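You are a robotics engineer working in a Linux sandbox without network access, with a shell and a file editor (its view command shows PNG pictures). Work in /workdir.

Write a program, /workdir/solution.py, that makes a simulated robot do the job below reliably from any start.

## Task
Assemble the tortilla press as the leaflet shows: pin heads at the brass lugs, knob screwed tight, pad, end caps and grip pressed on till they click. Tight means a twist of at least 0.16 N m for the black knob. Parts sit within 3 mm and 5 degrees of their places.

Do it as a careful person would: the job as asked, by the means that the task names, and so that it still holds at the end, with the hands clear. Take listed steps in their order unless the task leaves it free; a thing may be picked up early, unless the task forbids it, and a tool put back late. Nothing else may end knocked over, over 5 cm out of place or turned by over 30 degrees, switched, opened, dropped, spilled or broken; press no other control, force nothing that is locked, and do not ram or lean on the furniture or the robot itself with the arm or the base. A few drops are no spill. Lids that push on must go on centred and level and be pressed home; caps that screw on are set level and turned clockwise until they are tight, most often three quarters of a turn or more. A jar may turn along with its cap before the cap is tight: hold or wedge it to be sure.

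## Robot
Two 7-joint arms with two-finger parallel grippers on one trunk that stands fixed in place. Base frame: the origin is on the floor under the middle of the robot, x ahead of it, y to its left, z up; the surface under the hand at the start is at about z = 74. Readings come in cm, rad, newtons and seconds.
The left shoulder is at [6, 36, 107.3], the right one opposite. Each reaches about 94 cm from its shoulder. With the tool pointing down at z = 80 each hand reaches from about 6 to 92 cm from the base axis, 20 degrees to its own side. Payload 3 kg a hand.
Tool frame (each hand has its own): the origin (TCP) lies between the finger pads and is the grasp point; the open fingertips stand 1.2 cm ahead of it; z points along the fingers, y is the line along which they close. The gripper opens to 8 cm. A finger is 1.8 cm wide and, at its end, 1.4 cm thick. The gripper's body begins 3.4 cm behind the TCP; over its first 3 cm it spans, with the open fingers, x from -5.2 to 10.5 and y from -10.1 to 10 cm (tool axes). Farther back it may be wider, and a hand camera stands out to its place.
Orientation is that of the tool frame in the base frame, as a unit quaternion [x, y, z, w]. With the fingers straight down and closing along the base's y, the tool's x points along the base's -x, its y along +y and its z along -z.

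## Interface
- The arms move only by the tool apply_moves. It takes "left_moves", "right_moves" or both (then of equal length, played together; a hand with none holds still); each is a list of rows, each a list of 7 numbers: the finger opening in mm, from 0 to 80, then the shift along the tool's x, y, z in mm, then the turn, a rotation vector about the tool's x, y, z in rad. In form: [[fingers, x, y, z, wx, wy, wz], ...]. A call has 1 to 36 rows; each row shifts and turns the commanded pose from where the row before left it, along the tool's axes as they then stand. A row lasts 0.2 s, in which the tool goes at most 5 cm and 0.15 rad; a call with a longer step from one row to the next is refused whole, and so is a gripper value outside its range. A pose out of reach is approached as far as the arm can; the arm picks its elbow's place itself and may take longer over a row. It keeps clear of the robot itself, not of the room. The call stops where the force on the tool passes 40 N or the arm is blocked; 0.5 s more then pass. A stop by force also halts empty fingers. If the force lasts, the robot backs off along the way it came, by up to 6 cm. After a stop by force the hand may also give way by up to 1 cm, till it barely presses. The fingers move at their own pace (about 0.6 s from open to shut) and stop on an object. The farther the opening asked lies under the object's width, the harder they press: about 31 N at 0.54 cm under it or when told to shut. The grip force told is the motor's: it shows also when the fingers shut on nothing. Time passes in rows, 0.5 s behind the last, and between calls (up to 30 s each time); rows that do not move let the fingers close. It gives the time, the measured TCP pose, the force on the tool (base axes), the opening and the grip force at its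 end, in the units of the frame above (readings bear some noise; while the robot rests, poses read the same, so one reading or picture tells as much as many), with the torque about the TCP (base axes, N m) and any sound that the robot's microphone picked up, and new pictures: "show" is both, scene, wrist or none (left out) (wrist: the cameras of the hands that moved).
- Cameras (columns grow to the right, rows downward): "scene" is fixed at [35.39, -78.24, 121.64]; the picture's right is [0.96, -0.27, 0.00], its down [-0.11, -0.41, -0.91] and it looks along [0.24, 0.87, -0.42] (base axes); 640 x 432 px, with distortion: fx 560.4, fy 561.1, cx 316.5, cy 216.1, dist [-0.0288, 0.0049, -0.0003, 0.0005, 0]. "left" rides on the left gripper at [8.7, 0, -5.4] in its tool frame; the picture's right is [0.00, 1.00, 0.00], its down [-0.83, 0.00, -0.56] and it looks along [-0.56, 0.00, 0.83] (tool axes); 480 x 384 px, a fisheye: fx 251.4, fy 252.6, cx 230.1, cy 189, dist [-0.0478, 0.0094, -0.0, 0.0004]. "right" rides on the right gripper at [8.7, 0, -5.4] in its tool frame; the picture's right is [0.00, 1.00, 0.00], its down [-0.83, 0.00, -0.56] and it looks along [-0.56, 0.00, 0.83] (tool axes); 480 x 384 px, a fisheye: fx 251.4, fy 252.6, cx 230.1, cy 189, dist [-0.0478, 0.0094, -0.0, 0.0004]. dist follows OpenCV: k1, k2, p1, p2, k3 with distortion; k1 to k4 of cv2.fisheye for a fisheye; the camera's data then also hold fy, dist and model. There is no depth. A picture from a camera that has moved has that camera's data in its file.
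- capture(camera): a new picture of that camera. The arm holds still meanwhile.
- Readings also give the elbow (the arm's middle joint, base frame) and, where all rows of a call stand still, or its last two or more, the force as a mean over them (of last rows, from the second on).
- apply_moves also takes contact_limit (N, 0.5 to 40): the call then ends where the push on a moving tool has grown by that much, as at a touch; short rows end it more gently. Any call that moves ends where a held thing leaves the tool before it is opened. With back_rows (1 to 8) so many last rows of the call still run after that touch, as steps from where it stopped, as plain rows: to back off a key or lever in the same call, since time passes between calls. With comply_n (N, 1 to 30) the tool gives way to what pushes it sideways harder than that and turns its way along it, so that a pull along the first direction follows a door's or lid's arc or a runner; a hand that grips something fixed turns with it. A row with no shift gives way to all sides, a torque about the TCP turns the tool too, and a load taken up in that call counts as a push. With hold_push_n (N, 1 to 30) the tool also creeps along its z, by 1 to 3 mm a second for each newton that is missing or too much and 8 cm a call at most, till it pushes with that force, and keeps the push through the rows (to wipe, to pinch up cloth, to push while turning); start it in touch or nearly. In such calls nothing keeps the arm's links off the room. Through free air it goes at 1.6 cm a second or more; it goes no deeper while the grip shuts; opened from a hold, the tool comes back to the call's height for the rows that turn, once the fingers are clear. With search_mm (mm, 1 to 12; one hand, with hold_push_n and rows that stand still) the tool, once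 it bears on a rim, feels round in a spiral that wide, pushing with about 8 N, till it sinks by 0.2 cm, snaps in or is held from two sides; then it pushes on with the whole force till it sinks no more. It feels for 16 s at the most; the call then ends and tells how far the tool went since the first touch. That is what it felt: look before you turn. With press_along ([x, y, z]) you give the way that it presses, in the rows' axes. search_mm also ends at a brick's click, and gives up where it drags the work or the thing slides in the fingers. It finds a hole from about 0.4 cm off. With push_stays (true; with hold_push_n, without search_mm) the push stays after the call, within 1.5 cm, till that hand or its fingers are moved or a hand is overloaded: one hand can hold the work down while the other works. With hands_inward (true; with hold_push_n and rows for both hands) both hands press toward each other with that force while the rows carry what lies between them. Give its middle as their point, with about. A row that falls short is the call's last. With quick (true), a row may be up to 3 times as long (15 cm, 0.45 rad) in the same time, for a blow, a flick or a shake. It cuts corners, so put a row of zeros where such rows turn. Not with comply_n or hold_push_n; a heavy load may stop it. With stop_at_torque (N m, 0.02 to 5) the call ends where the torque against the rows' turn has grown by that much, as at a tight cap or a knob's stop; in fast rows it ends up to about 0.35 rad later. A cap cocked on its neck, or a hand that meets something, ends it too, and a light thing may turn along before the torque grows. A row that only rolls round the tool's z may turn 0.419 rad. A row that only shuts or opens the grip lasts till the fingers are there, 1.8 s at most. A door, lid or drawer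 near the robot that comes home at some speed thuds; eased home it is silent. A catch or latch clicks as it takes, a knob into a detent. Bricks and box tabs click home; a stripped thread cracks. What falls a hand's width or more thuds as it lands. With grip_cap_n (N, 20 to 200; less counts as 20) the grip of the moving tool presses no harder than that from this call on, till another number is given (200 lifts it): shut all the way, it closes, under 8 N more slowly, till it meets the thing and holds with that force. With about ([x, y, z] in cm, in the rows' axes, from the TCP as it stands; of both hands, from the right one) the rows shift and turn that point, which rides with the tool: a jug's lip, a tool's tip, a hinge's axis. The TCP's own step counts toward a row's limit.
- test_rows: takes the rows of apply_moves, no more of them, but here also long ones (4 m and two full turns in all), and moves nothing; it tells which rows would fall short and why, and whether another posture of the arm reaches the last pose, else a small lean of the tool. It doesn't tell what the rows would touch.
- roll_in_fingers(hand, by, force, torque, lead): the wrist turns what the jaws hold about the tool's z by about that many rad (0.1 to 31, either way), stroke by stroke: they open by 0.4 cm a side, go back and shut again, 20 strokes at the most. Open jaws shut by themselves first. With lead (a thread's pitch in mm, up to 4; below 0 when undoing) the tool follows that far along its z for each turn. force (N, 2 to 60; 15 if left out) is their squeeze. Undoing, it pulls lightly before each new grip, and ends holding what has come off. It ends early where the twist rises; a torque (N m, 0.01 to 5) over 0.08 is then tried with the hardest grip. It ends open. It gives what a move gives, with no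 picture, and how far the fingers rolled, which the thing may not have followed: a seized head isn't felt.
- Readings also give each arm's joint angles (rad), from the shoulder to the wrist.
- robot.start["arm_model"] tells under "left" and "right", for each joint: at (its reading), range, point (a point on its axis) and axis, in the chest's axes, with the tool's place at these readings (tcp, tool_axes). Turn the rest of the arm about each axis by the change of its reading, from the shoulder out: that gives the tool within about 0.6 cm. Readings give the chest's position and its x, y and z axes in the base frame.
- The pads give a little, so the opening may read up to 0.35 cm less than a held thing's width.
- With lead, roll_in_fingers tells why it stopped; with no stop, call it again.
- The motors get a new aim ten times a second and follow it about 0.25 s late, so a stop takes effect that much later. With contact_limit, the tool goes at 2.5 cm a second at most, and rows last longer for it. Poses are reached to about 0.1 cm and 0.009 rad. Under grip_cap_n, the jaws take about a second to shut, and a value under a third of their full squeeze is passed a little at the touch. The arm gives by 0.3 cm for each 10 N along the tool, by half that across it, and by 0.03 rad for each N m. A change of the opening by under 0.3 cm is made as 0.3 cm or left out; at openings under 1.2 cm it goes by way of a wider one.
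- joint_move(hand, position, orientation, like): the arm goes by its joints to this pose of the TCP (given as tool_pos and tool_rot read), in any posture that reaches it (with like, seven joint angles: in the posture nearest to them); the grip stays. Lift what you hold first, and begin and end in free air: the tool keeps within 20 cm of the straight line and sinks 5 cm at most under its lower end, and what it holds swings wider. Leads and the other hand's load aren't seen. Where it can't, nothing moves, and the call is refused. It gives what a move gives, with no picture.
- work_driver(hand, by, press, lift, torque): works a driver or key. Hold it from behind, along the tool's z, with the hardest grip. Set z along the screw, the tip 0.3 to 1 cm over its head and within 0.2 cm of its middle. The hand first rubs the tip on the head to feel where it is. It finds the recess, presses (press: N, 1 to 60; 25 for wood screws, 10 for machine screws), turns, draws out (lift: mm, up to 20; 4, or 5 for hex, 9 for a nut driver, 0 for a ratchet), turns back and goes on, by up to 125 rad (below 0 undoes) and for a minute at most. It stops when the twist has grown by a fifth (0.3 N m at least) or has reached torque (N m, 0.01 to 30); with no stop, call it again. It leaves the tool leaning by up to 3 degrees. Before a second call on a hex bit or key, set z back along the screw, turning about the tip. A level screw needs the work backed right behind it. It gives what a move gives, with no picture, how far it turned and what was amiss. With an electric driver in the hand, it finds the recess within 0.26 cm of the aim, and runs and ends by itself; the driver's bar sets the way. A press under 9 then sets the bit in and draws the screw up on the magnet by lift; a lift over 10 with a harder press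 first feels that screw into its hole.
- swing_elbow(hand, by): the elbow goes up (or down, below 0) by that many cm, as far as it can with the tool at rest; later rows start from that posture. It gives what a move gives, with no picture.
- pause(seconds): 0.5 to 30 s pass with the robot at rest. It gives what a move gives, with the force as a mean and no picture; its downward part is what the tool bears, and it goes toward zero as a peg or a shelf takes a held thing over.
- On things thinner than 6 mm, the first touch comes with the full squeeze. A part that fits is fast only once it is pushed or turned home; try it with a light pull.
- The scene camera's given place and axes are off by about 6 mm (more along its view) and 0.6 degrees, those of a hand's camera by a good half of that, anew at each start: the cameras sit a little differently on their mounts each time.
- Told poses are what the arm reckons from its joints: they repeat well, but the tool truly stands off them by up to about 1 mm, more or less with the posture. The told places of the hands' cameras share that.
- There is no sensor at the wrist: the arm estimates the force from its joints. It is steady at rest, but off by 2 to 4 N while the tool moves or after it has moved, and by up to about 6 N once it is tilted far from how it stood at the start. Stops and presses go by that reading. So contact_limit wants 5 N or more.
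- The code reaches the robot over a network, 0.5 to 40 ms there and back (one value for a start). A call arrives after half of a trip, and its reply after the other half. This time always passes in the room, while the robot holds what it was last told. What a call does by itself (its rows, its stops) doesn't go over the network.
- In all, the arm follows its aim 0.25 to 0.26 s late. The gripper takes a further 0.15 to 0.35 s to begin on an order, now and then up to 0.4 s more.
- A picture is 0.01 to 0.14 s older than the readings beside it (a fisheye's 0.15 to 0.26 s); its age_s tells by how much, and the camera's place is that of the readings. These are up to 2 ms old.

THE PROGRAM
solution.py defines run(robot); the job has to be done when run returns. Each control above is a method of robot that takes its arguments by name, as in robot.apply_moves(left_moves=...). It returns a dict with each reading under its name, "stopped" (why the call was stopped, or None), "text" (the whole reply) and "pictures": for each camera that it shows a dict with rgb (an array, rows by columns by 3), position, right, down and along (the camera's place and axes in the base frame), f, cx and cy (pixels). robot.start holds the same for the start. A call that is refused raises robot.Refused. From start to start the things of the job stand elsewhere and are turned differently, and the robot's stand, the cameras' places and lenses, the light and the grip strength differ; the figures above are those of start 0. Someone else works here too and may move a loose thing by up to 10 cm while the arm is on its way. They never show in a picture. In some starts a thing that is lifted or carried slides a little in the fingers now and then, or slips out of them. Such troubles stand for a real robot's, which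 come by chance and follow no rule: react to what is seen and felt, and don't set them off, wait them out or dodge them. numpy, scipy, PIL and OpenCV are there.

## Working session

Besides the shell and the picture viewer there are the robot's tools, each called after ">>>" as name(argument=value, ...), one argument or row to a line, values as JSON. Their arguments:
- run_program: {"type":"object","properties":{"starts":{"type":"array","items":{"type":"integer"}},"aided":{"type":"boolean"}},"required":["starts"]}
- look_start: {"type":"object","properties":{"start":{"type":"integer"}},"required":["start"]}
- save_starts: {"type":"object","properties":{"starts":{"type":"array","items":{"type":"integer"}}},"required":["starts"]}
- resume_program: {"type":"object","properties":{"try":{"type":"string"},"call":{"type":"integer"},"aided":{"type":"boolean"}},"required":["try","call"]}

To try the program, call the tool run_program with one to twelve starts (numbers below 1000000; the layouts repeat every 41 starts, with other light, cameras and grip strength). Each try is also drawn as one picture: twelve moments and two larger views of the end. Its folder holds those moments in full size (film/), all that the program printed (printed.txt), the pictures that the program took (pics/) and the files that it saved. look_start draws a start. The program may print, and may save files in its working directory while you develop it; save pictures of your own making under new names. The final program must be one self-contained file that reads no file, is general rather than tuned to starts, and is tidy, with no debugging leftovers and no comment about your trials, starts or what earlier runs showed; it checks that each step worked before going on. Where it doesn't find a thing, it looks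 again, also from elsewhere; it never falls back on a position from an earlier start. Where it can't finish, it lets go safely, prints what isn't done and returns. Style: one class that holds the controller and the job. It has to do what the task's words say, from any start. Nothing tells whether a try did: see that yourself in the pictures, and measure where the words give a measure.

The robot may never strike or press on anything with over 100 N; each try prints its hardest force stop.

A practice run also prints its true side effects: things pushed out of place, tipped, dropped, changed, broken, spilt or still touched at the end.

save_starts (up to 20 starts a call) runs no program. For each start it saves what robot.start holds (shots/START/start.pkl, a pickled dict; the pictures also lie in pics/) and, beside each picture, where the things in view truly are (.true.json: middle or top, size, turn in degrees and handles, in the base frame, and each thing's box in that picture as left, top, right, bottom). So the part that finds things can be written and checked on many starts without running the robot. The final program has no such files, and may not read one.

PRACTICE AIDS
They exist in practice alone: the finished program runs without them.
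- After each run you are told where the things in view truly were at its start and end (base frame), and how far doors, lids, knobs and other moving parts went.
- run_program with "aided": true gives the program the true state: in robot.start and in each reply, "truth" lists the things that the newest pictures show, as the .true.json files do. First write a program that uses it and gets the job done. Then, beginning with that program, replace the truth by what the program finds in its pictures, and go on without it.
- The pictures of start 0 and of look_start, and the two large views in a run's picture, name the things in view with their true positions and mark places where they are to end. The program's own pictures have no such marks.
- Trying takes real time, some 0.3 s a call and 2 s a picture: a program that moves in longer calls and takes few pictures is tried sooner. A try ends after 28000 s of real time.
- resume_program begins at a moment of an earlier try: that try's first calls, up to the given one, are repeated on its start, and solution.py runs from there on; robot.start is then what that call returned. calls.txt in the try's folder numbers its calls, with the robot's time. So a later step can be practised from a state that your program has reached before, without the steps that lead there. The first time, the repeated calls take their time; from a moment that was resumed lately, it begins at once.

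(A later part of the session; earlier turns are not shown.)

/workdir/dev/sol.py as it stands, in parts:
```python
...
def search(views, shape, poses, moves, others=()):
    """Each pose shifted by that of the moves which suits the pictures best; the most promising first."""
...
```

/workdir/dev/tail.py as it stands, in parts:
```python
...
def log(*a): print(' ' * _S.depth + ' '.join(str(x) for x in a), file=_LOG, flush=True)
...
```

```bash
cd /workdir; timeout 500 ./py dev/t5.py "[5,7,20,35,12]" 1 0 2>&1 | tail -20
```

```text
5 ['TTT 3.0']
7 [' 1.7']
20 ['TTTS 3.8']
35 ['SS 1.4']
12 ['S 2.8']
```

>>> run_program(
  starts=[4,7,33,35,36,1,10,11,13,15,16,17],
  aided=true,
)

```text
start 4: the program ran to its end; ended at 1962 s after 1007 calls; force stops 0; side effects: none; picture: runs/035_start4/film.png
truly, at the start (base frame, cm): press base middle [67.9, 6.9, 79.3], turned -91.0 degrees; press lid middle [73.5, 32.8, 76.9], turned 129.0 degrees; press lever middle [65.5, -28.5, 76.2], turned -91.0 degrees; steel pin middle [52.8, -13.9, 77.0], turned 179.0 degrees; steel pin middle [59.3, -14.1, 77.0], turned 179.0 degrees; white pad middle [52.5, 19.8, 76.3], turned -5.0 degrees; black knob middle [57.6, 52.6, 75.5], turned 1.0 degrees; wooden grip middle [72.4, -21.7, 76.7], turned -91.0 degrees; black end cap middle [68.5, -8.2, 76.2], turned 88.0 degrees; black end cap middle [74.3, -13.8, 76.2], turned 88.0 degrees; bamboo prep board middle [65.9, 7.0, 75.5], turned -91.0 degrees; leaflet middle [101.0, 9.5, 87.3], turned -98.0 degrees
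truly, at the end (base frame, cm): press base middle [56.5, 4.7, 79.3], turned -44.0 degrees; press lid middle [55.6, 3.7, 79.3], turned -44.0 degrees; press lever middle [56.5, 4.7, 82.0], turned -44.0 degrees; steel pin middle [49.3, -2.7, 79.1], turned -134.0 degrees; steel pin middle [63.7, 12.3, 81.9], turned -134.0 degrees; white pad middle [56.3, 4.4, 80.2], turned -45.0 degrees; black knob middle [59.0, -0.3, 80.0], turned -147.0 degrees; wooden grip middle [48.4, -3.7, 81.9], turned -44.0 degrees; black end cap middle [47.1, -0.6, 79.1], turned -134.0 degrees; black end cap middle [61.6, 14.3, 81.9], turned -136.0 degrees
The press is assembled.
setbacks: ["the press isn't where it was", "a finger landed on the pin's head or on the cap", "a finger landed on the pin's head or on the cap"]

start 7: the program ran to its end; ended at 1141 s after 559 calls; force stops 0; side effects: none; picture: runs/035_start7/film.png
truly, at the start (base frame, cm): press base middle [43.4, -11.3, 79.3], turned -9.0 degrees; press lid middle [54.3, 22.1, 76.9], turned 98.0 degrees; press lever middle [51.9, -48.6, 76.2], turned -90.0 degrees; steel pin middle [38.8, -34.4, 77.0], turned -180.0 degrees; steel pin middle [45.3, -34.3, 77.0], turned -180.0 degrees; white pad middle [31.4, 9.1, 75.1], turned -167.0 degrees; black knob middle [40.0, 15.3, 76.8], turned -80.0 degrees; wooden grip middle [58.7, -41.5, 76.7], turned -90.0 degrees; black end cap middle [54.4, -28.2, 76.2], turned 91.0 degrees; black end cap middle [60.4, -33.6, 76.2], turned 91.0 degrees; bamboo prep board middle [51.3, -13.1, 75.5], turned -90.0 degrees; short stadium wall middle [67.0, -74.5, 77.7], turned 0.0 degrees; leaflet middle [84.1, -12.7, 87.3], turned -90.0 degrees
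truly, at the end (base frame, cm): press base middle [43.3, -11.3, 79.3], turned -10.0 degrees; press lid middle [43.2, -12.7, 79.3], turned -10.0 degrees; press lever middle [43.4, -11.3, 82.0], turned -9.0 degrees; steel pin middle [41.6, -21.5, 79.1], turned -100.0 degrees; steel pin middle [45.0, -1.0, 81.9], turned -100.0 degrees; white pad middle [43.3, -11.7, 80.2], turned 170.0 degrees; black knob middle [48.2, -14.0, 80.0], turned -116.0 degrees; wooden grip middle [41.5, -22.8, 81.9], turned -9.0 degrees; black end cap middle [38.6, -21.0, 79.1], turned -100.0 degrees; black end cap middle [42.0, -0.5, 81.9], turned -107.0 degrees; bamboo prep board middle [51.3, -13.1, 75.5], turned -90.0 degrees
The press is assembled.
setbacks: ["the fingers didn't close on the part"]

start 33: the program ran to its end; ended at 1029 s after 580 calls; force stops 0; side effects: none; picture: runs/035_start33/film.png
truly, at the start (base frame, cm): press base middle [73.2, -1.0, 79.3], turned 160.0 degrees; press lid middle [75.8, 26.5, 76.9], turned 169.0 degrees; press lever middle [65.9, -40.1, 76.2], turned -92.0 degrees; steel pin middle [53.3, -25.3, 77.0], turned 178.0 degrees; steel pin middle [59.8, -25.6, 77.0], turned 178.0 degrees; white pad middle [52.5, 14.8, 76.3], turned -86.0 degrees; black knob middle [56.4, 41.7, 75.6], turned 178.0 degrees; wooden grip middle [72.9, -33.3, 76.7], turned -92.0 degrees; black end cap middle [69.1, -19.8, 76.2], turned 87.0 degrees; black end cap middle [74.9, -25.5, 76.2], turned 87.0 degrees; bamboo prep board middle [66.7, -4.6, 75.5], turned -92.0 degrees
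truly, at the end (base frame, cm): press base middle [59.8, -3.9, 79.3], turned -126.0 degrees; press lid middle [58.6, -3.0, 79.3], turned -126.0 degrees; press lever middle [65.9, -40.1, 76.2], turned -92.0 degrees; steel pin middle [51.4, 2.2, 79.1], turned 144.0 degrees; steel pin middle [59.8, -25.6, 77.0], turned 178.0 degrees; white pad middle [59.4, -3.6, 80.2], turned -126.0 degrees; black knob middle [61.7, 29.5, 77.0], turned 87.0 degrees; wooden grip middle [72.9, -33.3, 76.7], turned -92.0 degrees; black end cap middle [53.2, 4.7, 79.1], turned 144.0 degrees; black end cap middle [74.9, -25.5, 76.2], turned 89.0 degrees
Stopped, as a part slipped out of the fingers. Not done: knob, lever, pin, cap, grip.
setbacks: ['a part slipped out of the fingers', 'a part slipped out of the fingers', 'a part slipped out of the fingers', 'a part slipped out of the fingers', 'a part slipped out of the fingers', 'a part slipped out of the fingers', "the fingers didn't close on the part", 'a part slipped out of the fingers']

start 35: the program ran to its end; ended at 1237 s after 611 calls; force stops 0; side effects: none; picture: runs/035_start35/film.png
truly, at the start (base frame, cm): press base middle [69.1, -8.7, 79.3], turned -89.0 degrees; press lid middle [72.9, 15.0, 76.9], turned -171.0 degrees; press lever middle [68.4, -44.2, 76.2], turned -89.0 degrees; steel pin middle [55.0, -30.3, 77.0], turned -179.0 degrees; steel pin middle [61.5, -30.1, 77.0], turned -179.0 degrees; white pad middle [49.9, 10.6, 76.3], turned -25.0 degrees; black knob middle [53.7, 36.2, 75.5], turned -161.0 degrees; wooden grip middle [75.0, -37.1, 76.7], turned -89.0 degrees; black end cap middle [70.5, -23.8, 76.2], turned 91.0 degrees; black end cap middle [76.6, -29.1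, 76.2], turned 91.0 degrees; bamboo prep board middle [67.1, -8.7, 75.5], turned -89.0 degrees
truly, at the end (base frame, cm): press base middle [60.8, -10.6, 79.3], turned -60.0 degrees; press lid middle [59.5, -11.4, 79.3], turned -60.0 degrees; press lever middle [60.8, -10.5, 82.0], turned -60.0 degrees; steel pin middle [51.7, -15.8, 79.1], turned -150.0 degrees; steel pin middle [69.8, -5.3, 81.9], turned -150.0 degrees; white pad middle [60.3, -10.9, 80.2], turned -59.0 degrees; black knob middle [61.7, -16.1, 80.0], turned 169.0 degrees; wooden grip middle [50.7, -16.3, 81.9], turned -60.0 degrees; black end cap middle [50.2, -13.2, 79.1], turned 30.0 degrees; black end cap middle [68.3, -2.7, 81.9], turned 48.0 degrees
The press is assembled.
setbacks: ['a part slipped out of the fingers']

start 36: the program ran to its end; ended at 1212 s after 585 calls; force stops 0; side effects: none; picture: runs/035_start36/film.png
truly, at the start (base frame, cm): press base middle [58.0, 1.5, 79.3], turned -99.0 degrees; press lid middle [74.3, 24.8, 76.9], turned 79.0 degrees; press lever middle [66.7, -32.0, 76.2], turned -90.0 degrees; steel pin middle [53.6, -17.8, 77.0], turned -180.0 degrees; steel pin middle [60.1, -17.7, 77.0], turned -180.0 degrees; white pad middle [50.3, 15.1, 76.3], turned -160.0 degrees; black knob middle [57.5, 31.8, 76.8], turned -20.0 degrees; wooden grip middle [73.5, -24.9, 76.7], turned -90.0 degrees; black end cap middle [69.2, -11.6, 76.2], turned 91.0 degrees; black end cap middle [75.2, -17.0, 76.2], turned 91.0 degrees; bamboo prep board middle [66.1, 3.5, 75.5], turned -90.0 degrees
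truly, at the end (base frame, cm): press base middle [61.3, 2.9, 79.3], turned -114.0 degrees; press lid middle [59.8, 3.5, 79.3], turned -114.0 degrees; press lever middle [61.3, 2.9, 82.0], turned -114.0 degrees; steel pin middle [51.7, 7.3, 79.1], turned 156.0 degrees; steel pin middle [70.8, -1.3, 81.9], turned 156.0 degrees; white pad middle [60.7, 3.1, 80.2], turned -113.0 degrees; black knob middle [57.2, -1.0, 80.0], turned -18.0 degrees; wooden grip middle [50.6, 7.6, 81.9], turned -114.0 degrees; black end cap middle [72.1, 1.5, 81.9], turned 155.0 degrees; black end cap middle [52.9, 10.0, 79.1], turned 156.0 degrees
The press is assembled.
setbacks: ['a part slipped out of the fingers']

start 1: the program ran to its end; ended at 1539 s after 765 calls; force stops 0; side effects: none; picture: runs/035_start1/film.png
truly, at the start (base frame, cm): press base middle [73.7, 5.5, 79.3], turned 78.0 degrees; press lid middle [73.9, 33.4, 76.9], turned -83.0 degrees; press lever middle [65.8, -28.1, 76.2], turned -92.0 degrees; steel pin middle [53.3, -13.3, 77.0], turned 178.0 degrees; steel pin middle [59.8, -13.6, 77.0], turned 178.0 degrees; white pad middle [57.3, 28.0, 76.3], turned 129.0 degrees; black knob middle [45.6, 44.7, 75.6], turned 77.0 degrees; wooden grip middle [72.8, -21.4, 76.7], turned -92.0 degrees; black end cap middle [69.1, -7.9, 76.2], turned 86.0 degrees; black end cap middle [74.9, -13.6, 76.2], turned 86.0 degrees; bamboo prep board middle [66.7, 7.4, 75.5], turned -92.0 degrees
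truly, at the end (base frame, cm): press base middle [52.8, 8.9, 79.3], turned 4.0 degrees; press lid middle [52.9, 7.3, 79.3], turned 4.0 degrees; press lever middle [52.7, 8.8, 82.0], turned 4.0 degrees; steel pin middle [52.0, 19.3, 81.9], turned -86.0 degrees; steel pin middle [53.4, -1.5, 79.1], turned -85.0 degrees; white pad middle [52.8, 8.3, 80.2], turned -176.0 degrees; black knob middle [58.1, 7.2, 80.0], turned -29.0 degrees; wooden grip middle [53.5, -2.9, 81.9], turned 4.0 degrees; black end cap middle [50.4, -1.7, 79.1], turned 95.0 degrees; black end cap middle [49.0, 19.1, 81.9], turned 96.0 degrees
The press is assembled.
setbacks: ['the knob has shifted in the fingers']

start 10: the program ran to its end; ended at 1371 s after 662 calls; force stops 0; side effects: none; picture: runs/035_start10/film.png
truly, at the start (base frame, cm): press base middle [67.5, -3.0, 79.3], turned -90.0 degrees; press lid middle [76.2, 20.1, 76.9], turned 12.0 degrees; press lever middle [66.0, -38.5, 76.2], turned -90.0 degrees; steel pin middle [52.9, -24.2, 77.0], turned -180.0 degrees; steel pin middle [59.4, -24.2, 77.0], turned -180.0 degrees; white pad middle [48.8, 6.4, 76.3], turned -46.0 degrees; black knob middle [49.4, 35.4, 76.8], turned -34.0 degrees; wooden grip middle [72.8, -31.5, 76.7], turned -90.0 degrees; black end cap middle [68.5, -18.1, 76.2], turned 89.0 degrees; black end cap middle [74.5, -23.6, 76.2], turned 89.0 degrees; bamboo prep board middle [65.5, -3.0, 75.5], turned -90.0 degrees
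truly, at the end (base frame, cm): press base middle [59.3, -6.6, 79.3], turned -76.0 degrees; press lid middle [57.8, -7.0, 79.3], turned -76.0 degrees; press lever middle [59.3, -6.6, 82.0], turned -76.0 degrees; steel pin middle [49.2, -9.1, 79.1], turned -166.0 degrees; steel pin middle [69.4, -3.9, 81.9], turned -166.0 degrees; white pad middle [58.8, -6.8, 80.2], turned -76.0 degrees; black knob middle [58.6, -12.2, 80.0], turned -54.0 degrees; wooden grip middle [48.0, -9.5, 81.9], turned -76.0 degrees; black end cap middle [68.7, -1.0, 81.9], turned 26.0 degrees; black end cap middle [48.4, -6.2, 79.1], turned -166.0 degrees
The press is assembled.
setbacks: ["the lid didn't go home", "the grip didn't go home"]

start 11: the program ran to its end; ended at 1720 s after 795 calls; force stops 0; side effects: none; picture: runs/035_start11/film.png
truly, at the start (base frame, cm): press base middle [59.8, 10.5, 79.3], turned -83.0 degrees; press lid middle [63.3, 37.9, 76.9], turned 147.0 degrees; press lever middle [58.5, -27.0, 76.2], turned -89.0 degrees; steel pin middle [45.0, -13.1, 77.0], turned -179.0 degrees; steel pin middle [51.5, -12.9, 77.0], turned -179.0 degrees; white pad middle [43.0, 28.9, 76.3], turned 120.0 degrees; black knob middle [38.8, 37.4, 76.8], turned 145.0 degrees; wooden grip middle [65.0, -19.8, 76.7], turned -89.0 degrees; black end cap middle [60.5, -6.5, 76.2], turned 91.0 degrees; black end cap middle [66.6, -11.9, 76.2], turned 91.0 degrees; bamboo prep board middle [57.1, 8.5, 75.5], turned -89.0 degrees
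truly, at the end (base frame, cm): press base middle [53.5, 4.0, 79.3], turned -51.0 degrees; press lid middle [52.3, 3.1, 79.3], turned -51.0 degrees; press lever middle [53.3, 4.0, 82.0], turned -51.0 degrees; steel pin middle [45.3, -2.5, 79.1], turned -141.0 degrees; steel pin middle [61.5, 10.6, 81.9], turned -141.0 degrees; white pad middle [53.1, 3.7, 80.2], turned 128.0 degrees; black knob middle [55.2, -1.3, 80.0], turned -155.0 degrees; wooden grip middle [58.7, -8.0, 76.7], turned 125.0 degrees; black end cap middle [43.4, -0.2, 79.1], turned -141.0 degrees; black end cap middle [59.6, 12.9, 81.9], turned 42.0 degrees; bamboo prep board middle [56.9, 8.4, 75.5], turned -89.0 degrees
Stopped, as no hand can take the grip where it lies. Not done: grip.
setbacks: ["the fingers didn't close on the part", 'the pin had to be searched for', 'a part slipped out of the fingers', 'no hand can take the grip where it lies', 'no hand can take the grip where it lies', 'no hand can take the grip where it lies', 'no hand can take the grip where it lies', 'no hand can take the grip where it lies', 'no hand can take the grip where it lies']

start 13: the program ran to its end; ended at 1145 s after 541 calls; force stops 0; side effects: none; picture: runs/035_start13/film.png
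truly, at the start (base frame, cm): press base middle [54.9, -4.8, 79.3], turned -110.0 degrees; press lid middle [65.2, 23.6, 76.9], turned 12.0 degrees; press lever middle [61.8, -39.4, 76.2], turned -89.0 degrees; steel pin middle [48.5, -25.4, 77.0], turned -179.0 degrees; steel pin middle [55.0, -25.3, 77.0], turned -179.0 degrees; white pad middle [45.6, 11.8, 76.3], turned -163.0 degrees; black knob middle [46.0, 32.8, 76.8], turned -54.0 degrees; wooden grip middle [68.5, -32.3, 76.7], turned -89.0 degrees; black end cap middle [64.0, -19.0, 76.2], turned 91.0 degrees; black end cap middle [70.1, -24.4, 76.2], turned 91.0 degrees; bamboo prep board middle [60.8, -3.9, 75.5], turned -89.0 degrees
truly, at the end (base frame, cm): press base middle [55.1, -4.9, 79.3], turned -111.0 degrees; press lid middle [53.7, -4.4, 79.3], turned -111.0 degrees; press lever middle [55.2, -4.9, 82.0], turned -111.0 degrees; steel pin middle [45.4, -1.1, 79.1], turned 159.0 degrees; steel pin middle [64.9, -8.6, 81.9], turned 159.0 degrees; white pad middle [54.6, -4.7, 80.2], turned -111.0 degrees; black knob middle [51.4, -9.0, 80.0], turned -95.0 degrees; wooden grip middle [44.3, -0.8, 81.9], turned -111.0 degrees; black end cap middle [46.5, 1.7, 79.1], turned 159.0 degrees; black end cap middle [66.0, -5.8, 81.9], turned 159.0 degrees
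The press is assembled.
setbacks: ["the fingers didn't close on the part"]

start 15: the program ran to its end; ended at 1330 s after 627 calls; force stops 0; side effects: none; picture: runs/035_start15/film.png
truly, at the start (base frame, cm): press base middle [73.0, 15.9, 79.3], turned -177.0 degrees; press lid middle [73.1, 44.2, 76.9], turned 7.0 degrees; press lever middle [70.1, -23.2, 76.2], turned -90.0 degrees; steel pin middle [57.1, -8.8, 77.0], turned 180.0 degrees; steel pin middle [63.6, -8.9, 77.0], turned 180.0 degrees; white pad middle [55.1, 32.1, 76.3], turned -47.0 degrees; black knob middle [52.7, 44.5, 76.8], turned -147.0 degrees; wooden grip middle [76.9, -16.2, 76.7], turned -90.0 degrees; black end cap middle [72.7, -2.8, 76.2], turned 89.0 degrees; black end cap middle [78.7, -8.3, 76.2], turned 89.0 degrees; bamboo prep board middle [69.8, 12.3, 75.5], turned -90.0 degrees
truly, at the end (base frame, cm): press base middle [65.1, 12.1, 79.3], turned 154.0 degrees; press lid middle [65.7, 13.6, 79.3], turned 154.0 degrees; press lever middle [65.1, 12.1, 82.0], turned 155.0 degrees; steel pin middle [69.7, 21.5, 79.1], turned -116.0 degrees; steel pin middle [60.6, 2.7, 81.9], turned 64.0 degrees; white pad middle [65.3, 12.7, 80.2], turned -26.0 degrees; black knob middle [61.3, 16.3, 80.0], turned 161.0 degrees; wooden grip middle [70.1, 22.6, 81.9], turned 155.0 degrees; black end cap middle [63.3, 1.4, 81.9], turned -115.0 degrees; black end cap middle [72.4, 20.2, 79.1], turned -115.0 degrees
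The press is assembled.
setbacks: ["the grip isn't where it was"]

start 16: the program ran to its end; ended at 1513 s after 765 calls; force stops 0; side effects: none; picture: runs/035_start16/film.png
truly, at the start (base frame, cm): press base middle [55.3, -2.9, 79.3], turned -174.0 degrees; press lid middle [57.4, 23.7, 76.9], turned -68.0 degrees; press lever middle [52.3, -43.4, 76.2], turned -89.0 degrees; steel pin middle [38.9, -29.4, 77.0], turned -179.0 degrees; steel pin middle [45.4, -29.3, 77.0], turned -179.0 degrees; white pad middle [33.6, 1.6, 76.3], turned 67.0 degrees; black knob middle [41.2, 28.4, 76.8], turned 78.0 degrees; wooden grip middle [58.9, -36.2, 76.7], turned -89.0 degrees; black end cap middle [54.3, -22.9, 76.2], turned 90.0 degrees; black end cap middle [60.5, -28.3, 76.2], turned 90.0 degrees; bamboo prep board middle [51.0, -7.9, 75.5], turned -89.0 degrees; short stadium wall middle [67.0, -74.5, 77.7], turned 0.0 degrees
truly, at the end (base frame, cm): press base middle [55.5, -3.4, 79.3], turned -173.0 degrees; press lid middle [55.4, -2.0, 79.3], turned -173.0 degrees; press lever middle [55.5, -3.5, 81.9], turned -173.0 degrees; steel pin middle [54.3, 6.9, 79.1], turned 97.0 degrees; steel pin middle [56.9, -13.8, 81.9], turned 97.0 degrees; white pad middle [55.5, -3.0, 80.2], turned 7.0 degrees; black knob middle [50.1, -2.2, 80.0], turned 92.0 degrees; wooden grip middle [54.1, 8.1, 81.9], turned -173.0 degrees; black end cap middle [57.3, 7.2, 79.1], turned 97.0 degrees; black end cap middle [59.9, -13.4, 81.9], turned -82.0 degrees; bamboo prep board middle [51.0, -7.9, 75.5], turned -89.0 degrees
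The press is assembled.
setbacks: []

start 17: the program ran to its end; ended at 1298 s after 617 calls; force stops 0; side effects: none; picture: runs/035_start17/film.png
truly, at the start (base frame, cm): press base middle [67.6, 5.1, 79.3], turned -90.0 degrees; press lid middle [74.1, 30.2, 76.9], turned -75.0 degrees; press lever middle [66.0, -30.4, 76.2], turned -90.0 degrees; steel pin middle [53.0, -16.1, 77.0], turned 180.0 degrees; steel pin middle [59.5, -16.1, 77.0], turned 180.0 degrees; white pad middle [50.1, 25.8, 76.3], turned 58.0 degrees; black knob middle [49.9, 39.3, 76.8], turned -172.0 degrees; wooden grip middle [72.8, -23.4, 76.7], turned -90.0 degrees; black end cap middle [68.6, -10.0, 76.2], turned 89.0 degrees; black end cap middle [74.5, -15.5, 76.2], turned 89.0 degrees; bamboo prep board middle [65.6, 5.1, 75.5], turned -90.0 degrees
truly, at the end (base frame, cm): press base middle [61.7, 8.9, 79.3], turned -123.0 degrees; press lid middle [60.4, 9.7, 79.3], turned -124.0 degrees; press lever middle [61.7, 8.8, 82.0], turned -123.0 degrees; steel pin middle [53.0, 14.7, 79.1], turned 147.0 degrees; steel pin middle [70.5, 3.2, 81.9], turned 147.0 degrees; white pad middle [61.2, 9.2, 80.2], turned 57.0 degrees; black knob middle [57.1, 5.7, 80.0], turned 147.0 degrees; wooden grip middle [51.9, 15.2, 81.9], turned -123.0 degrees; black end cap middle [54.6, 17.2, 79.1], turned 147.0 degrees; black end cap middle [72.1, 5.7, 81.9], turned 145.0 degrees
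The press is assembled.
setbacks: ["the press isn't where it was"]
```

```bash
cd /workdir; cp -r src src_035; ./lg 035_33 | grep -n "do_step 4" ; ./lg 035_33 | awk '/do_step 4/{f=1} f' | head -130
```

```text
169:> do_step 4 knob @293
187:> do_step 4 knob @329
206:> do_step 4 knob @369
234:> do_step 4 knob @422
251:> do_step 4 knob @453
271:> do_step 4 knob @494
287:> do_step 4 knob @531
> do_step 4 knob @293
 > locate knob @293
 find knob v051 | share 0.56 at [56.41 40.22 75.57] h -13 up -0.00 err [-0.02 -0.1 -0.03] dyaw -86.9 tilt 90
 > tip_over knob @304
 > move_aside knob @304
 > pick left knob @304
 track knob v052 share 0.55 err [-0.02 -0.03 -0.03] dyaw -88.9 tilt 90
 .314 l cl9 at [56.39 41.95 75.54] F [-0.1, 0.3, 1.0] op 4.6
 fingers l 0.0 3.08
 .316 l apply {} at [56.36 41.9 79.54] F [0.1, -0.2, -2.1] op 0.68 stopped in row 4 (left hand): the held thing left the tool; the commanded pose is now the measured one
 !! SETBACK a part slipped out of the fingers
> recover @316
 fingers l 1.6 1.6
 .318 l cl7 at [56.39 41.92 83.06] F [0.0, 0.0, -1.3] op 1.6
 > locate press @318
 find press v054 | share 0.57 at [59.71 -3.73 75.4 ] h -36 up 1.00 err [-0.09 0.17 0. ] dyaw 0.1 tilt 0
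 measure lid ['v053', 'v054'] share 0.58 misfit [-0.1 -0.01 -0. -0. 0. -0.25] err [-0.13 0.18 -0. ] dyaw -0.0 tilt 0
 press ['v053', 'v054'] share 0.58 at [59.78 -3.77] -35.8 err [-0.02 0.13 0. ] dyaw 0.2 tilt 0
> do_step 4 knob @329
 > locate knob @329
 find knob v056 | share 0.55 at [65.05 42.24 75.57] h 16 up -0.00 err [ 0.08 -0.12 -0.03] dyaw -88.7 tilt 90
 find knob v058 | share 0.45 at [65. 42.26 75.57] h -169 up 0.00 err [ 0.06 -0.1 -0.03] dyaw -89.8 tilt 90
 > tip_over knob @346
 > move_aside knob @346
 > pick left knob @346
 track knob v059 share 0.59 err [ 0.11 -0.13 -0.03] dyaw -89.3 tilt 90
 .352 l cl9 at [64.67 43.78 75.44] F [-0.3, -0.8, 1.4] op 4.6
 fingers l 0.0 3.12
 > put_down @354
 !! SETBACK a part slipped out of the fingers
> recover @356
 fingers l 0.9 1.0
 .358 l cl7 at [62.35 31.74 91.95] F [0.3, 1.4, -1.4] op 1.0
 > locate press @358
 find press v061 | share 0.56 at [59.71 -3.73 75.4 ] h -36 up 1.00 err [-0.09 0.17 0. ] dyaw 0.2 tilt 0
 measure lid ['v060', 'v061'] share 0.57 misfit [-0.1 -0.01 -0. -0. 0. -0.2 ] err [-0.13 0.16 -0. ] dyaw 0.0 tilt 0
 press ['v060', 'v061'] share 0.56 at [59.8 -3.78] -35.7 err [-0. 0.12 0. ] dyaw 0.3 tilt 0
> do_step 4 knob @369
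 > locate knob @369
 find knob v063 | share 0.52 at [61.7 29.95 76.97] h 108 up 0.00 err [-0.15 -0.01 -0.03] dyaw -96.0 tilt 90
 > tip_over knob @380
 > pick left knob @380
 track knob v064 share 0.56 err [-0.07 0.06 -0.03] dyaw -91.3 tilt 90
 .386 l cl9 at [63.38 30.43 77.15] F [-1.2, 0.3, 0.8] op 4.58
 fingers l 0.0 3.12
 > put_down @388
 hold v065 share 0.57 [-0.32 0.01 -0.18 0.05 42.7 0. ] err [ 0.03 0.01 -0.07] dyaw -78.4 tilt 18
 .393 l cl6 at [63.36 30.44 77.35] F [-0.6, 0.7, 1.2] op 3.12 TOUCH row 17
 fingers l 4.0 4.0
 .395 l cl7 at [61.97 29.99 80.45] F [-0.7, 0.8, -0.8] op 4.0
 > locate knob @395
 find knob v067 | share 0.70 at [62.45 29.93 75.4 ] h -99 up 1.00 err [-0.05 0.03 -0.01] dyaw 69.7 tilt 0
 > pick left knob @403
 track knob v068 share 0.68 err [-0.03 0.04 -0.01] dyaw 70.1 tilt 0
 .407 l cl9 at [62.5 29.89 77.43] F [-0.9, 1.4, 0.8] op 4.7
 fingers l 0.0 3.18
 .409 l apply {} at [62.49 29.88 81.23] F [-0.1, 0.2, -1.0] op 2.18 stopped in row 4 (left hand): the held thing left the tool; the commanded pose is now the measured one
 !! SETBACK a part slipped out of the fingers
> recover @409
 fingers l 3.1 3.08
 .411 l cl7 at [62.43 29.89 84.77] F [0.0, -0.8, -1.4] op 3.08
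 > locate press @411
 find press v070 | share 0.57 at [59.71 -3.76 75.4 ] h -36 up 1.00 err [-0.09 0.14 0. ] dyaw 0.1 tilt 0
 measure lid ['v069', 'v070'] share 0.59 misfit [-0.1 -0.01 -0. -0. 0. -0.22] err [-0.13 0.14 -0. ] dyaw 0.0 tilt 0
 press ['v069', 'v070'] share 0.58 at [59.79 -3.81] -35.8 err [-0.01 0.09 0. ] dyaw 0.2 tilt 0
> do_step 4 knob @422
 > locate knob @422
 find knob v072 | share 0.71 at [62.16 29.51 75.4 ] h 61 up 1.00 err [-0.04 0.01 -0.01] dyaw -155.8 tilt 0
 > pick left knob @433
 track knob v073 share 0.69 err [-0.01 0. -0.01] dyaw -156.7 tilt 0
 .437 l cl9 at [62.2 29.46 77.4 ] F [-0.4, 0.1, 0.1] op 4.68
 fingers l 0.0 3.16
 > line_up knob @439
 .440 l apply {} at [62.19 29.5 89.08] F [-0.5, 0.1, -1.5] op 0.0 stopped in row 3 (left hand): the held thing left the tool; the commanded pose is now the measured one
 !! SETBACK a part slipped out of the fingers
> recover @440
 fingers l 0.9 1.0
 .442 l cl7 at [62.17 29.49 92.61] F [-1.1, 0.1, -1.6] op 1.0
 > locate press @442
 find press v075 | share 0.54 at [59.71 -3.75 75.4 ] h -36 up 1.00 err [-0.09 0.15 0. ] dyaw 0.2 tilt 0
 measure lid ['v074', 'v075'] share 0.55 misfit [-0.13 -0.01 -0. -0. 0. -0.27] err [-0.12 0.15 -0. ] dyaw -0.0 tilt 0
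 press ['v074', 'v075'] share 0.55 at [59.82 -3.81] -35.7 err [0.02 0.09 0. ] dyaw 0.3 tilt 0
> do_step 4 knob @453
 > locate knob @453
 find knob v077 | share 0.59 at [60.81 31.34 76.97] h -155 up 0.00 err [-0.01 -0.04 -0.03] dyaw 91.2 tilt 90
 find knob v079 | share 0.56 at [60.77 31.29 76.97] h -152 up 0.00 err [ 0. -0.05 -0.03] dyaw 88.5 tilt 90
 > tip_over knob @472
 > move_aside knob @472
 > pick left knob @472
 track knob v080 share 0.59 err [ 0.07 -0.1 -0.03] dyaw 90.5 tilt 90
 .478 l cl9 at [59.92 32.58 77. ] F [-0.5, 0.6, 2.2] op 4.58
 fingers l 0.0 3.08
 > put_down @480
 .481 l apply {} at [59.91 32.54 81.32] F [-0.5, 1.0, -0.5] op 0.0 stopped in row 1 (left hand): the held thing left the tool; the commanded pose is now the measured one
 !! SETBACK a part slipped out of the fingers
> recover @481
 fingers l 0.9 1.0
 .483 l cl7 at [59.87 32.53 84.81] F [-0.9, 0.7, -1.4] op 1.0
 > locate press @483
 find press v082 | share 0.55 at [59.69 -3.74 75.4 ] h -36 up 1.00 err [-0.11 0.16 0. ] dyaw 0.2 tilt 0
 measure lid ['v081', 'v082'] share 0.56 misfit [-0.11 -0.01 -0. -0. 0. -0.24] err [-0.15 0.15 -0. ] dyaw 0.1 tilt 0
 press ['v081', 'v082'] share 0.56 at [59.78 -3.8 ] -35.7 err [-0.02 0.1 0. ] dyaw 0.3 tilt 0
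> do_step 4 knob @494
 > locate knob @494
 find knob v084 | share 0.44 at [55.86 24.04 75.4 ] h 140 up 1.00 err [-0.14 0.14 -0.22] dyaw 158.0 tilt 90
 find knob v086 | share 0.46 at [55.92 23.84 75.4 ] h 120 up 1.00 err [-0.08 -0.06 -0.21] dyaw 137.8 tilt 90
 > pick left knob @513
 track knob v087 share 0.43 err [ 0.02 0.18 -0.21] dyaw 137.6 tilt 90
 .517 l cl9 at [56.01 24.04 77.45] F [-0.5, 0.8, 1.4] op 4.68
 fingers l 0.0 3.68
 !! SETBACK the fingers didn't close on the part
> recover @518
 fingers l 4.6 4.58
 .520 l cl7 at [56.01 24.08 80.91] F [-0.2, -0.1, -0.7] op 4.58
 > locate press @520
 find press v089 | share 0.55 at [59.72 -3.73 75.4 ] h -36 up 1.00 err [-0.08 0.17 0. ] dyaw 0.2 tilt 0
 measure lid ['v088', 'v089'] share 0.57 misfit [-0.16 -0.01 -0. 0. 0. -0.17] err [-0.16 0.2 -0. ] dyaw 0.1 tilt 0
 press ['v088', 'v089'] share 0.57 at [59.81 -3.78] -35.8 err [0.01 0.12 0. ] dyaw 0.2 tilt 0
> do_step 4 knob @531
 > locate knob @531
 find knob v091 | share 0.61 at [57.66 23.59 76.97] h 80 up -0.00 err [ 0.04 -0.08 -0.03] dyaw -88.7 tilt 90
 > tip_over knob @542
 > move_aside knob @542
 > pick left knob @542
 track knob v092 share 0.62 err [ 0.11 -0.11 -0.03] dyaw -89.8 tilt 90
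 home_in l [ 0.03 -0.01 -0.02 0.21 -0.15 0.45]
 .549 l cl9 at [56.16 24.06 76.94] F [-1.3, 0.7, 0.3] op 4.58
 fingers l 0.0 3.08
 > put_down @551
 hold v093 share 0.56 [ 0.36 0.01 0.01 -0. -88.69 0.02] err [-0.2 -0.01 -0.01] dyaw -89.4 tilt 90
```

```bash
cd /workdir; ./lg 035_33 | awk '/do_step 4 knob @531/{f=1} f' | tail -n +12; echo ======; ./lg 035_11 | awk '/do_step 8/{f=1} f' | head -60
```

```text
 hold v093 share 0.56 [ 0.36 0.01 0.01 -0. -88.69 0.02] err [-0.2 -0.01 -0.01] dyaw -89.4 tilt 90
 .556 l cl6 at [61.71 29.71 76.94] F [-0.2, 0.6, 0.7] op 3.08 TOUCH row 17
 fingers l 4.0 3.96
 .558 l cl7 at [61.75 29.74 80.52] F [-0.8, -1.3, -0.9] op 3.96
 > locate knob @558
 find knob v095 | share 0.48 at [60.16 29.83 76.97] h 96 up 0.00 err [-0.07 -0.03 -0.03] dyaw -95.8 tilt 90
 > tip_over knob @566
 > pick left knob @566
 track knob v096 share 0.42 err [-0.01 0.01 -0.03] dyaw -93.0 tilt 90
 .572 l cl9 at [61.86 29.67 77.13] F [-0.2, -0.1, 0.8] op 4.56
 fingers l 0.0 3.1
 .574 l apply {} at [61.81 29.71 81.1 ] F [-0.7, -0.8, -0.1] op 0.0 stopped in row 4 (left hand): the held thing left the tool; the commanded pose is now the measured one
 !! SETBACK a part slipped out of the fingers
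> withdraw @574
 fingers l 0.9 1.0
 .576 l cl7 at [64.3 29.57 83.6 ] F [-0.6, 0.5, 0.0] op 1.0
calls 580 views 96 clock 1028.8 real 1056
======
> do_step 8 grip @630
 > locate grip @630
 find grip v108 | share 0.79 at [ 64.95 -19.89 76.7 ] h 2 up 1.00 err [-0.04 -0.09 -0. ] dyaw 0.6 tilt 90
 > pick right grip @641
 track grip v109 share 0.84 err [-0.01 -0.09 -0. ] dyaw 0.6 tilt 90
 .647 r cl9 at [ 65.49 -19.89 77.07] F [0.0, 0.8, 0.4] op 4.1
 fingers r 0.0 2.55
 > line_up grip @649
 !! SETBACK a part slipped out of the fingers
> recover @651
 fingers r 0.9 1.0
 .653 r cl7 at [50.48 -3.7 93.56] F [0.2, -0.8, 0.2] op 1.0
 > locate press @653
 find press v111 | share 0.52 at [53.47 4.02 75.4 ] h 39 up 1.00 err [-0.03 0.02 0. ] dyaw -0.1 tilt 0
 measure lid ['v110', 'v111'] share 0.57 misfit [-0.03 -0.05 -0. 0. 0. -0.06] err [ 0.01 -0.05 -0. ] dyaw -0.2 tilt 0
 measure lever ['v110', 'v111'] share 0.68 misfit [-0.06 0.03 -0. -0. -0. 0.32] err [ 0.13 0.05 -0. ] dyaw 0.2 tilt 90
 press ['v110', 'v111'] share 0.56 at [53.49 4.07] 38.9 err [-0.01 0.07 0. ] dyaw -0.1 tilt 0
> do_step 8 grip @664
 > locate grip @664
 find grip v113 | share 0.64 at [58.71 -8. 76.7 ] h 35 up 1.00 err [ 0.02 0.01 -0. ] dyaw 179.8 tilt 90
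 find grip v115 | share 0.73 at [58.64 -8.07 76.7 ] h 35 up 1.00 err [-0.04 -0.06 -0. ] dyaw 179.8 tilt 90
 > move_aside grip @681
 !! SETBACK no hand can take the grip where it lies
> recover @681
 > locate press @681
 find press v117 | share 0.51 at [53.5 4. 75.4] h 39 up 1.00 err [0. 0. 0.] dyaw -0.1 tilt 0
 measure lid ['v116', 'v117'] share 0.56 misfit [ 0.03 -0.04 -0. 0. 0. -0.02] err [ 0.04 -0.06 -0. ] dyaw -0.1 tilt 0
 measure lever ['v116', 'v117'] share 0.67 misfit [ 0.01 0.04 -0. -0. -0. 0.32] err [ 0.16 0.04 -0. ] dyaw 0.3 tilt 90
 press ['v116', 'v117'] share 0.55 at [53.47 4.01] 38.9 err [-0.03 0.01 0. ] dyaw -0.1 tilt 0
> do_step 8 grip @692
 > locate grip @692
 find grip v119 | share 0.75 at [58.65 -8.07 76.7 ] h 35 up 1.00 err [-0.04 -0.06 -0. ] dyaw 179.9 tilt 90
 > move_aside grip @703
 !! SETBACK no hand can take the grip where it lies
> recover @703
 > locate press @703
 find press v121 | share 0.53 at [53.49 4.04 75.4 ] h 39 up 1.00 err [-0.01 0.04 0. ] dyaw -0.1 tilt 0
 measure lid ['v120', 'v121'] share 0.60 misfit [-0.02 -0. -0. 0. 0. 0.1 ] err [ 0.03 -0.02 -0. ] dyaw -0.0 tilt 0
 measure lever ['v120', 'v121'] share 0.70 misfit [-0.02 0.05 -0. -0. 0. 0.23] err [ 0.17 0.08 -0. ] dyaw 0.1 tilt 90
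 press ['v120', 'v121'] share 0.55 at [53.52 4.05] 38.9 err [0.02 0.05 0. ] dyaw -0.1 tilt 0
> do_step 8 grip @714
 > locate grip @714
 find grip v123 | share 0.76 at [58.65 -8.06 76.7 ] h 35 up 1.00 err [-0.04 -0.05 -0. ] dyaw 180.0 tilt 90
 > move_aside grip @725
 !! SETBACK no hand can take the grip where it lies
> recover @725
 > locate press @725
 find press v125 | share 0.51 at [53.46 4.02 75.4 ] h 39 up 1.00 err [-0.04 0.02 0. ] dyaw -0.0 tilt 0
 measure lid ['v124', 'v125'] share 0.56 misfit [-0.03 -0.04 -0. 0. 0. 0.11] err [-0. -0.04 -0. ] dyaw -0.0 tilt 0
 measure lever ['v124', 'v125'] share 0.67 misfit [-0.03 0.03 -0. -0. 0. 0.41] err [ 0.14 0.07 -0. ] dyaw 0.3 tilt 90
 press ['v124', 'v125'] share 0.53 at [53.48 4.07] 38.9 err [-0.02 0.07 0. ] dyaw -0.1 tilt 0
> do_step 8 grip @736
 > locate grip @736
 find grip v127 | share 0.75 at [58.64 -8.05 76.7 ] h 35 up 1.00 err [-0.05 -0.05 -0. ] dyaw 179.9 tilt 90
 > move_aside grip @747
 !! SETBACK no hand can take the grip where it lies
> recover @747
 > locate press @747
 find press v129 | share 0.47 at [53.49 3.97 75.4 ] h 39 up 1.00 err [-0.01 -0.03 0. ] dyaw -0.1 tilt 0
 measure lid ['v128', 'v129'] share 0.51 misfit [ 0.05 -0.03 -0. 0. 0. 0.12] err [ 0.01 -0.09 -0. ] dyaw -0.1 tilt 0
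```

```bash
cd /workdir; cat > /tmp/sl.py <<'E'
import glob,re
for d in sorted(glob.glob('/workdir/runs/0[23]*')):
    try: L=open(d+'/log.txt').read().split('\n')
    except: continue
    picks=[];out=[]
    for l in L:
        m=re.search(r'> pick (\w+) (\w+)',l)
        if m: picks.append([m.group(2),''])
        if 'SETBACK a part slipped' in l and picks: picks[-1][1]='!'
        if 'shifted in the fingers' in l and picks: picks[-1][1]='~'
    if any(p[1] for p in picks): print(d.split('/')[-1],' '.join(a+b for a,b in picks))
E
python3 /tmp/sl.py
```

```text
032_start14 lid pin cap pad knob lever! lever pin cap grip
032_start20 lid lid pin cap cap pad pad! pad pad knob lever pin pin
032_start27 lid pin cap pad knob lever pin cap grip! grip
032_start33 lid! lid! lid! lid pin cap pad knob knob knob
032_start38 lid lid pin cap pad knob! knob lever pin cap grip! grip
033_start33 lid pin cap pad knob! knob knob knob knob knob lever! lever! lever pin pin pin
033_start35 lid pin cap pad knob knob! knob knob knob knob lever pin cap grip grip
033_start36 lid pin cap!
033_start9 lid pin cap pad knob lever! lever pin cap grip
035_start1 lid pin cap pad knob knob~ knob knob lever pin cap grip
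035_start11 lid pin cap pad pad knob lever pin cap grip!
035_start33 lid! lid pin cap pad knob! knob! knob knob! knob! knob! knob knob knob!
035_start35 lid! lid pin cap pad knob knob knob lever pin cap grip
035_start36 lid! lid pin cap pad knob lever pin cap grip grip
```

```bash
cd /workdir; cat > /tmp/sl2.py <<'E'
import glob,re
import numpy as np
for d in sorted(glob.glob('/workdir/runs/03[2-9]*')):
    try: L=open(d+'/log.txt').read().split('\n')
    except: continue
    for i,l in enumerate(L):
        if 'SETBACK a part slipped' in l:
            j=max([k for k in range(i) if '> pick' in L[k]],default=None)
            if j is None: continue
            name=L[j].split()[3]
            at=lambda s:np.array(re.search(r'at \[([^\]]*)\]',s).group(1).split(),float)
            p0=next(at(x) for x in L[j:i] if "'contact_limit': 9" in x)
            last=next(x for x in L[i::-1] if 'left the tool' in x)
            nx=next((x for x in L[i:] if re.search(r'find %s \w+ \|'%name,x)),None)
            pr=next((x for x in L[i::-1] if re.match(r'\s*press \[',x)),None)
            pp=np.array(re.search(r'at \[([^\]]*)\]',pr).group(1).split(),float) if pr else np.zeros(2)
            print(d.split('/')[-1][:3],d.split('t')[-1],name,last.split()[2],'hand moved',np.round(at(last)-p0,0),'part moved %.0f, from press %.0f up %s'%(np.hypot(*(at(nx)-p0)[:2]),np.hypot(*(at(nx)[:2]-pp)),re.search(r'up (\S+)',nx).group(1)) if nx else 'not found')
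E
python3 /tmp/sl2.py; grep -h "left the tool" runs/035_start11/log.txt | cut -c1-400
```

```text
032 14 lever apply hand moved [0. 0. 4.] part moved 3, from press 34 up 1.00
032 20 pad apply hand moved [-0.  0.  4.] part moved 1, from press 30 up -0.00
032 27 grip apply hand moved [0. 0. 4.] part moved 0, from press 29 up 1.00
032 33 lid apply hand moved [-0.  0. 12.] part moved 0, from press 80 up 1.00
032 33 lid joint hand moved [ -3. -11.  12.] part moved 10, from press 75 up 1.00
032 33 lid apply hand moved [-0.  0.  4.] part moved 1, from press 75 up 1.00
032 38 knob joint hand moved [ 5. -4. 13.] part moved 4, from press 33 up 1.00
032 38 grip joint hand moved [-7. 14. 13.] part moved 13, from press 17 up 1.00
033 33 knob apply hand moved [  5. -16.   4.] part moved 28, from press 29 up -0.00
033 33 lever apply hand moved [ 0.  0. 11.] part moved 3, from press 32 up 1.00
033 33 lever joint hand moved [ 1.  6. 12.] part moved 4, from press 35 up 1.00
033 35 knob apply hand moved [-0.  0. 12.] part moved 3, from press 29 up -1.00
033 36 cap apply hand moved [-27.  25.   3.] part moved 41, from press 15 up 1.00
033 9 lever apply hand moved [-0.  0. 12.] part moved 3, from press 32 up 1.00
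035 11 grip joint hand moved [-15.  16.  13.] part moved 14, from press 13 up 1.00
035 33 lid apply hand moved [0. 0. 4.] part moved 1, from press 33 up 1.00
035 33 knob apply hand moved [-0. -0.  4.] part moved 9, from press 46 up -0.00
035 33 knob joint hand moved [ -2. -12.  13.] part moved 14, from press 34 up 0.00
035 33 knob apply hand moved [-0. -0.  4.] part moved 1, from press 33 up 1.00
035 33 knob apply hand moved [-0.  0. 12.] part moved 2, from press 35 up 0.00
035 33 knob apply hand moved [-0. -0.  4.] part moved 9, from press 28 up 1.00
035 33 knob apply hand moved [-0.  0.  4.] not found
035 35 lid apply hand moved [-0. -0.  4.] part moved 0, from press 27 up 1.00
035 36 lid apply hand moved [-0.  0. 12.] part moved 1, from press 25 up 1.00
  .651 r joint t 1351 elbow [ 19. -26. 136.] q3 -0.04 at [50.53 -3.75 90.02] F [-1.7, 3.5, 2.3] op 0.0 stopped (right hand): the held thing left the tool; the commanded pose is now the measured one
```

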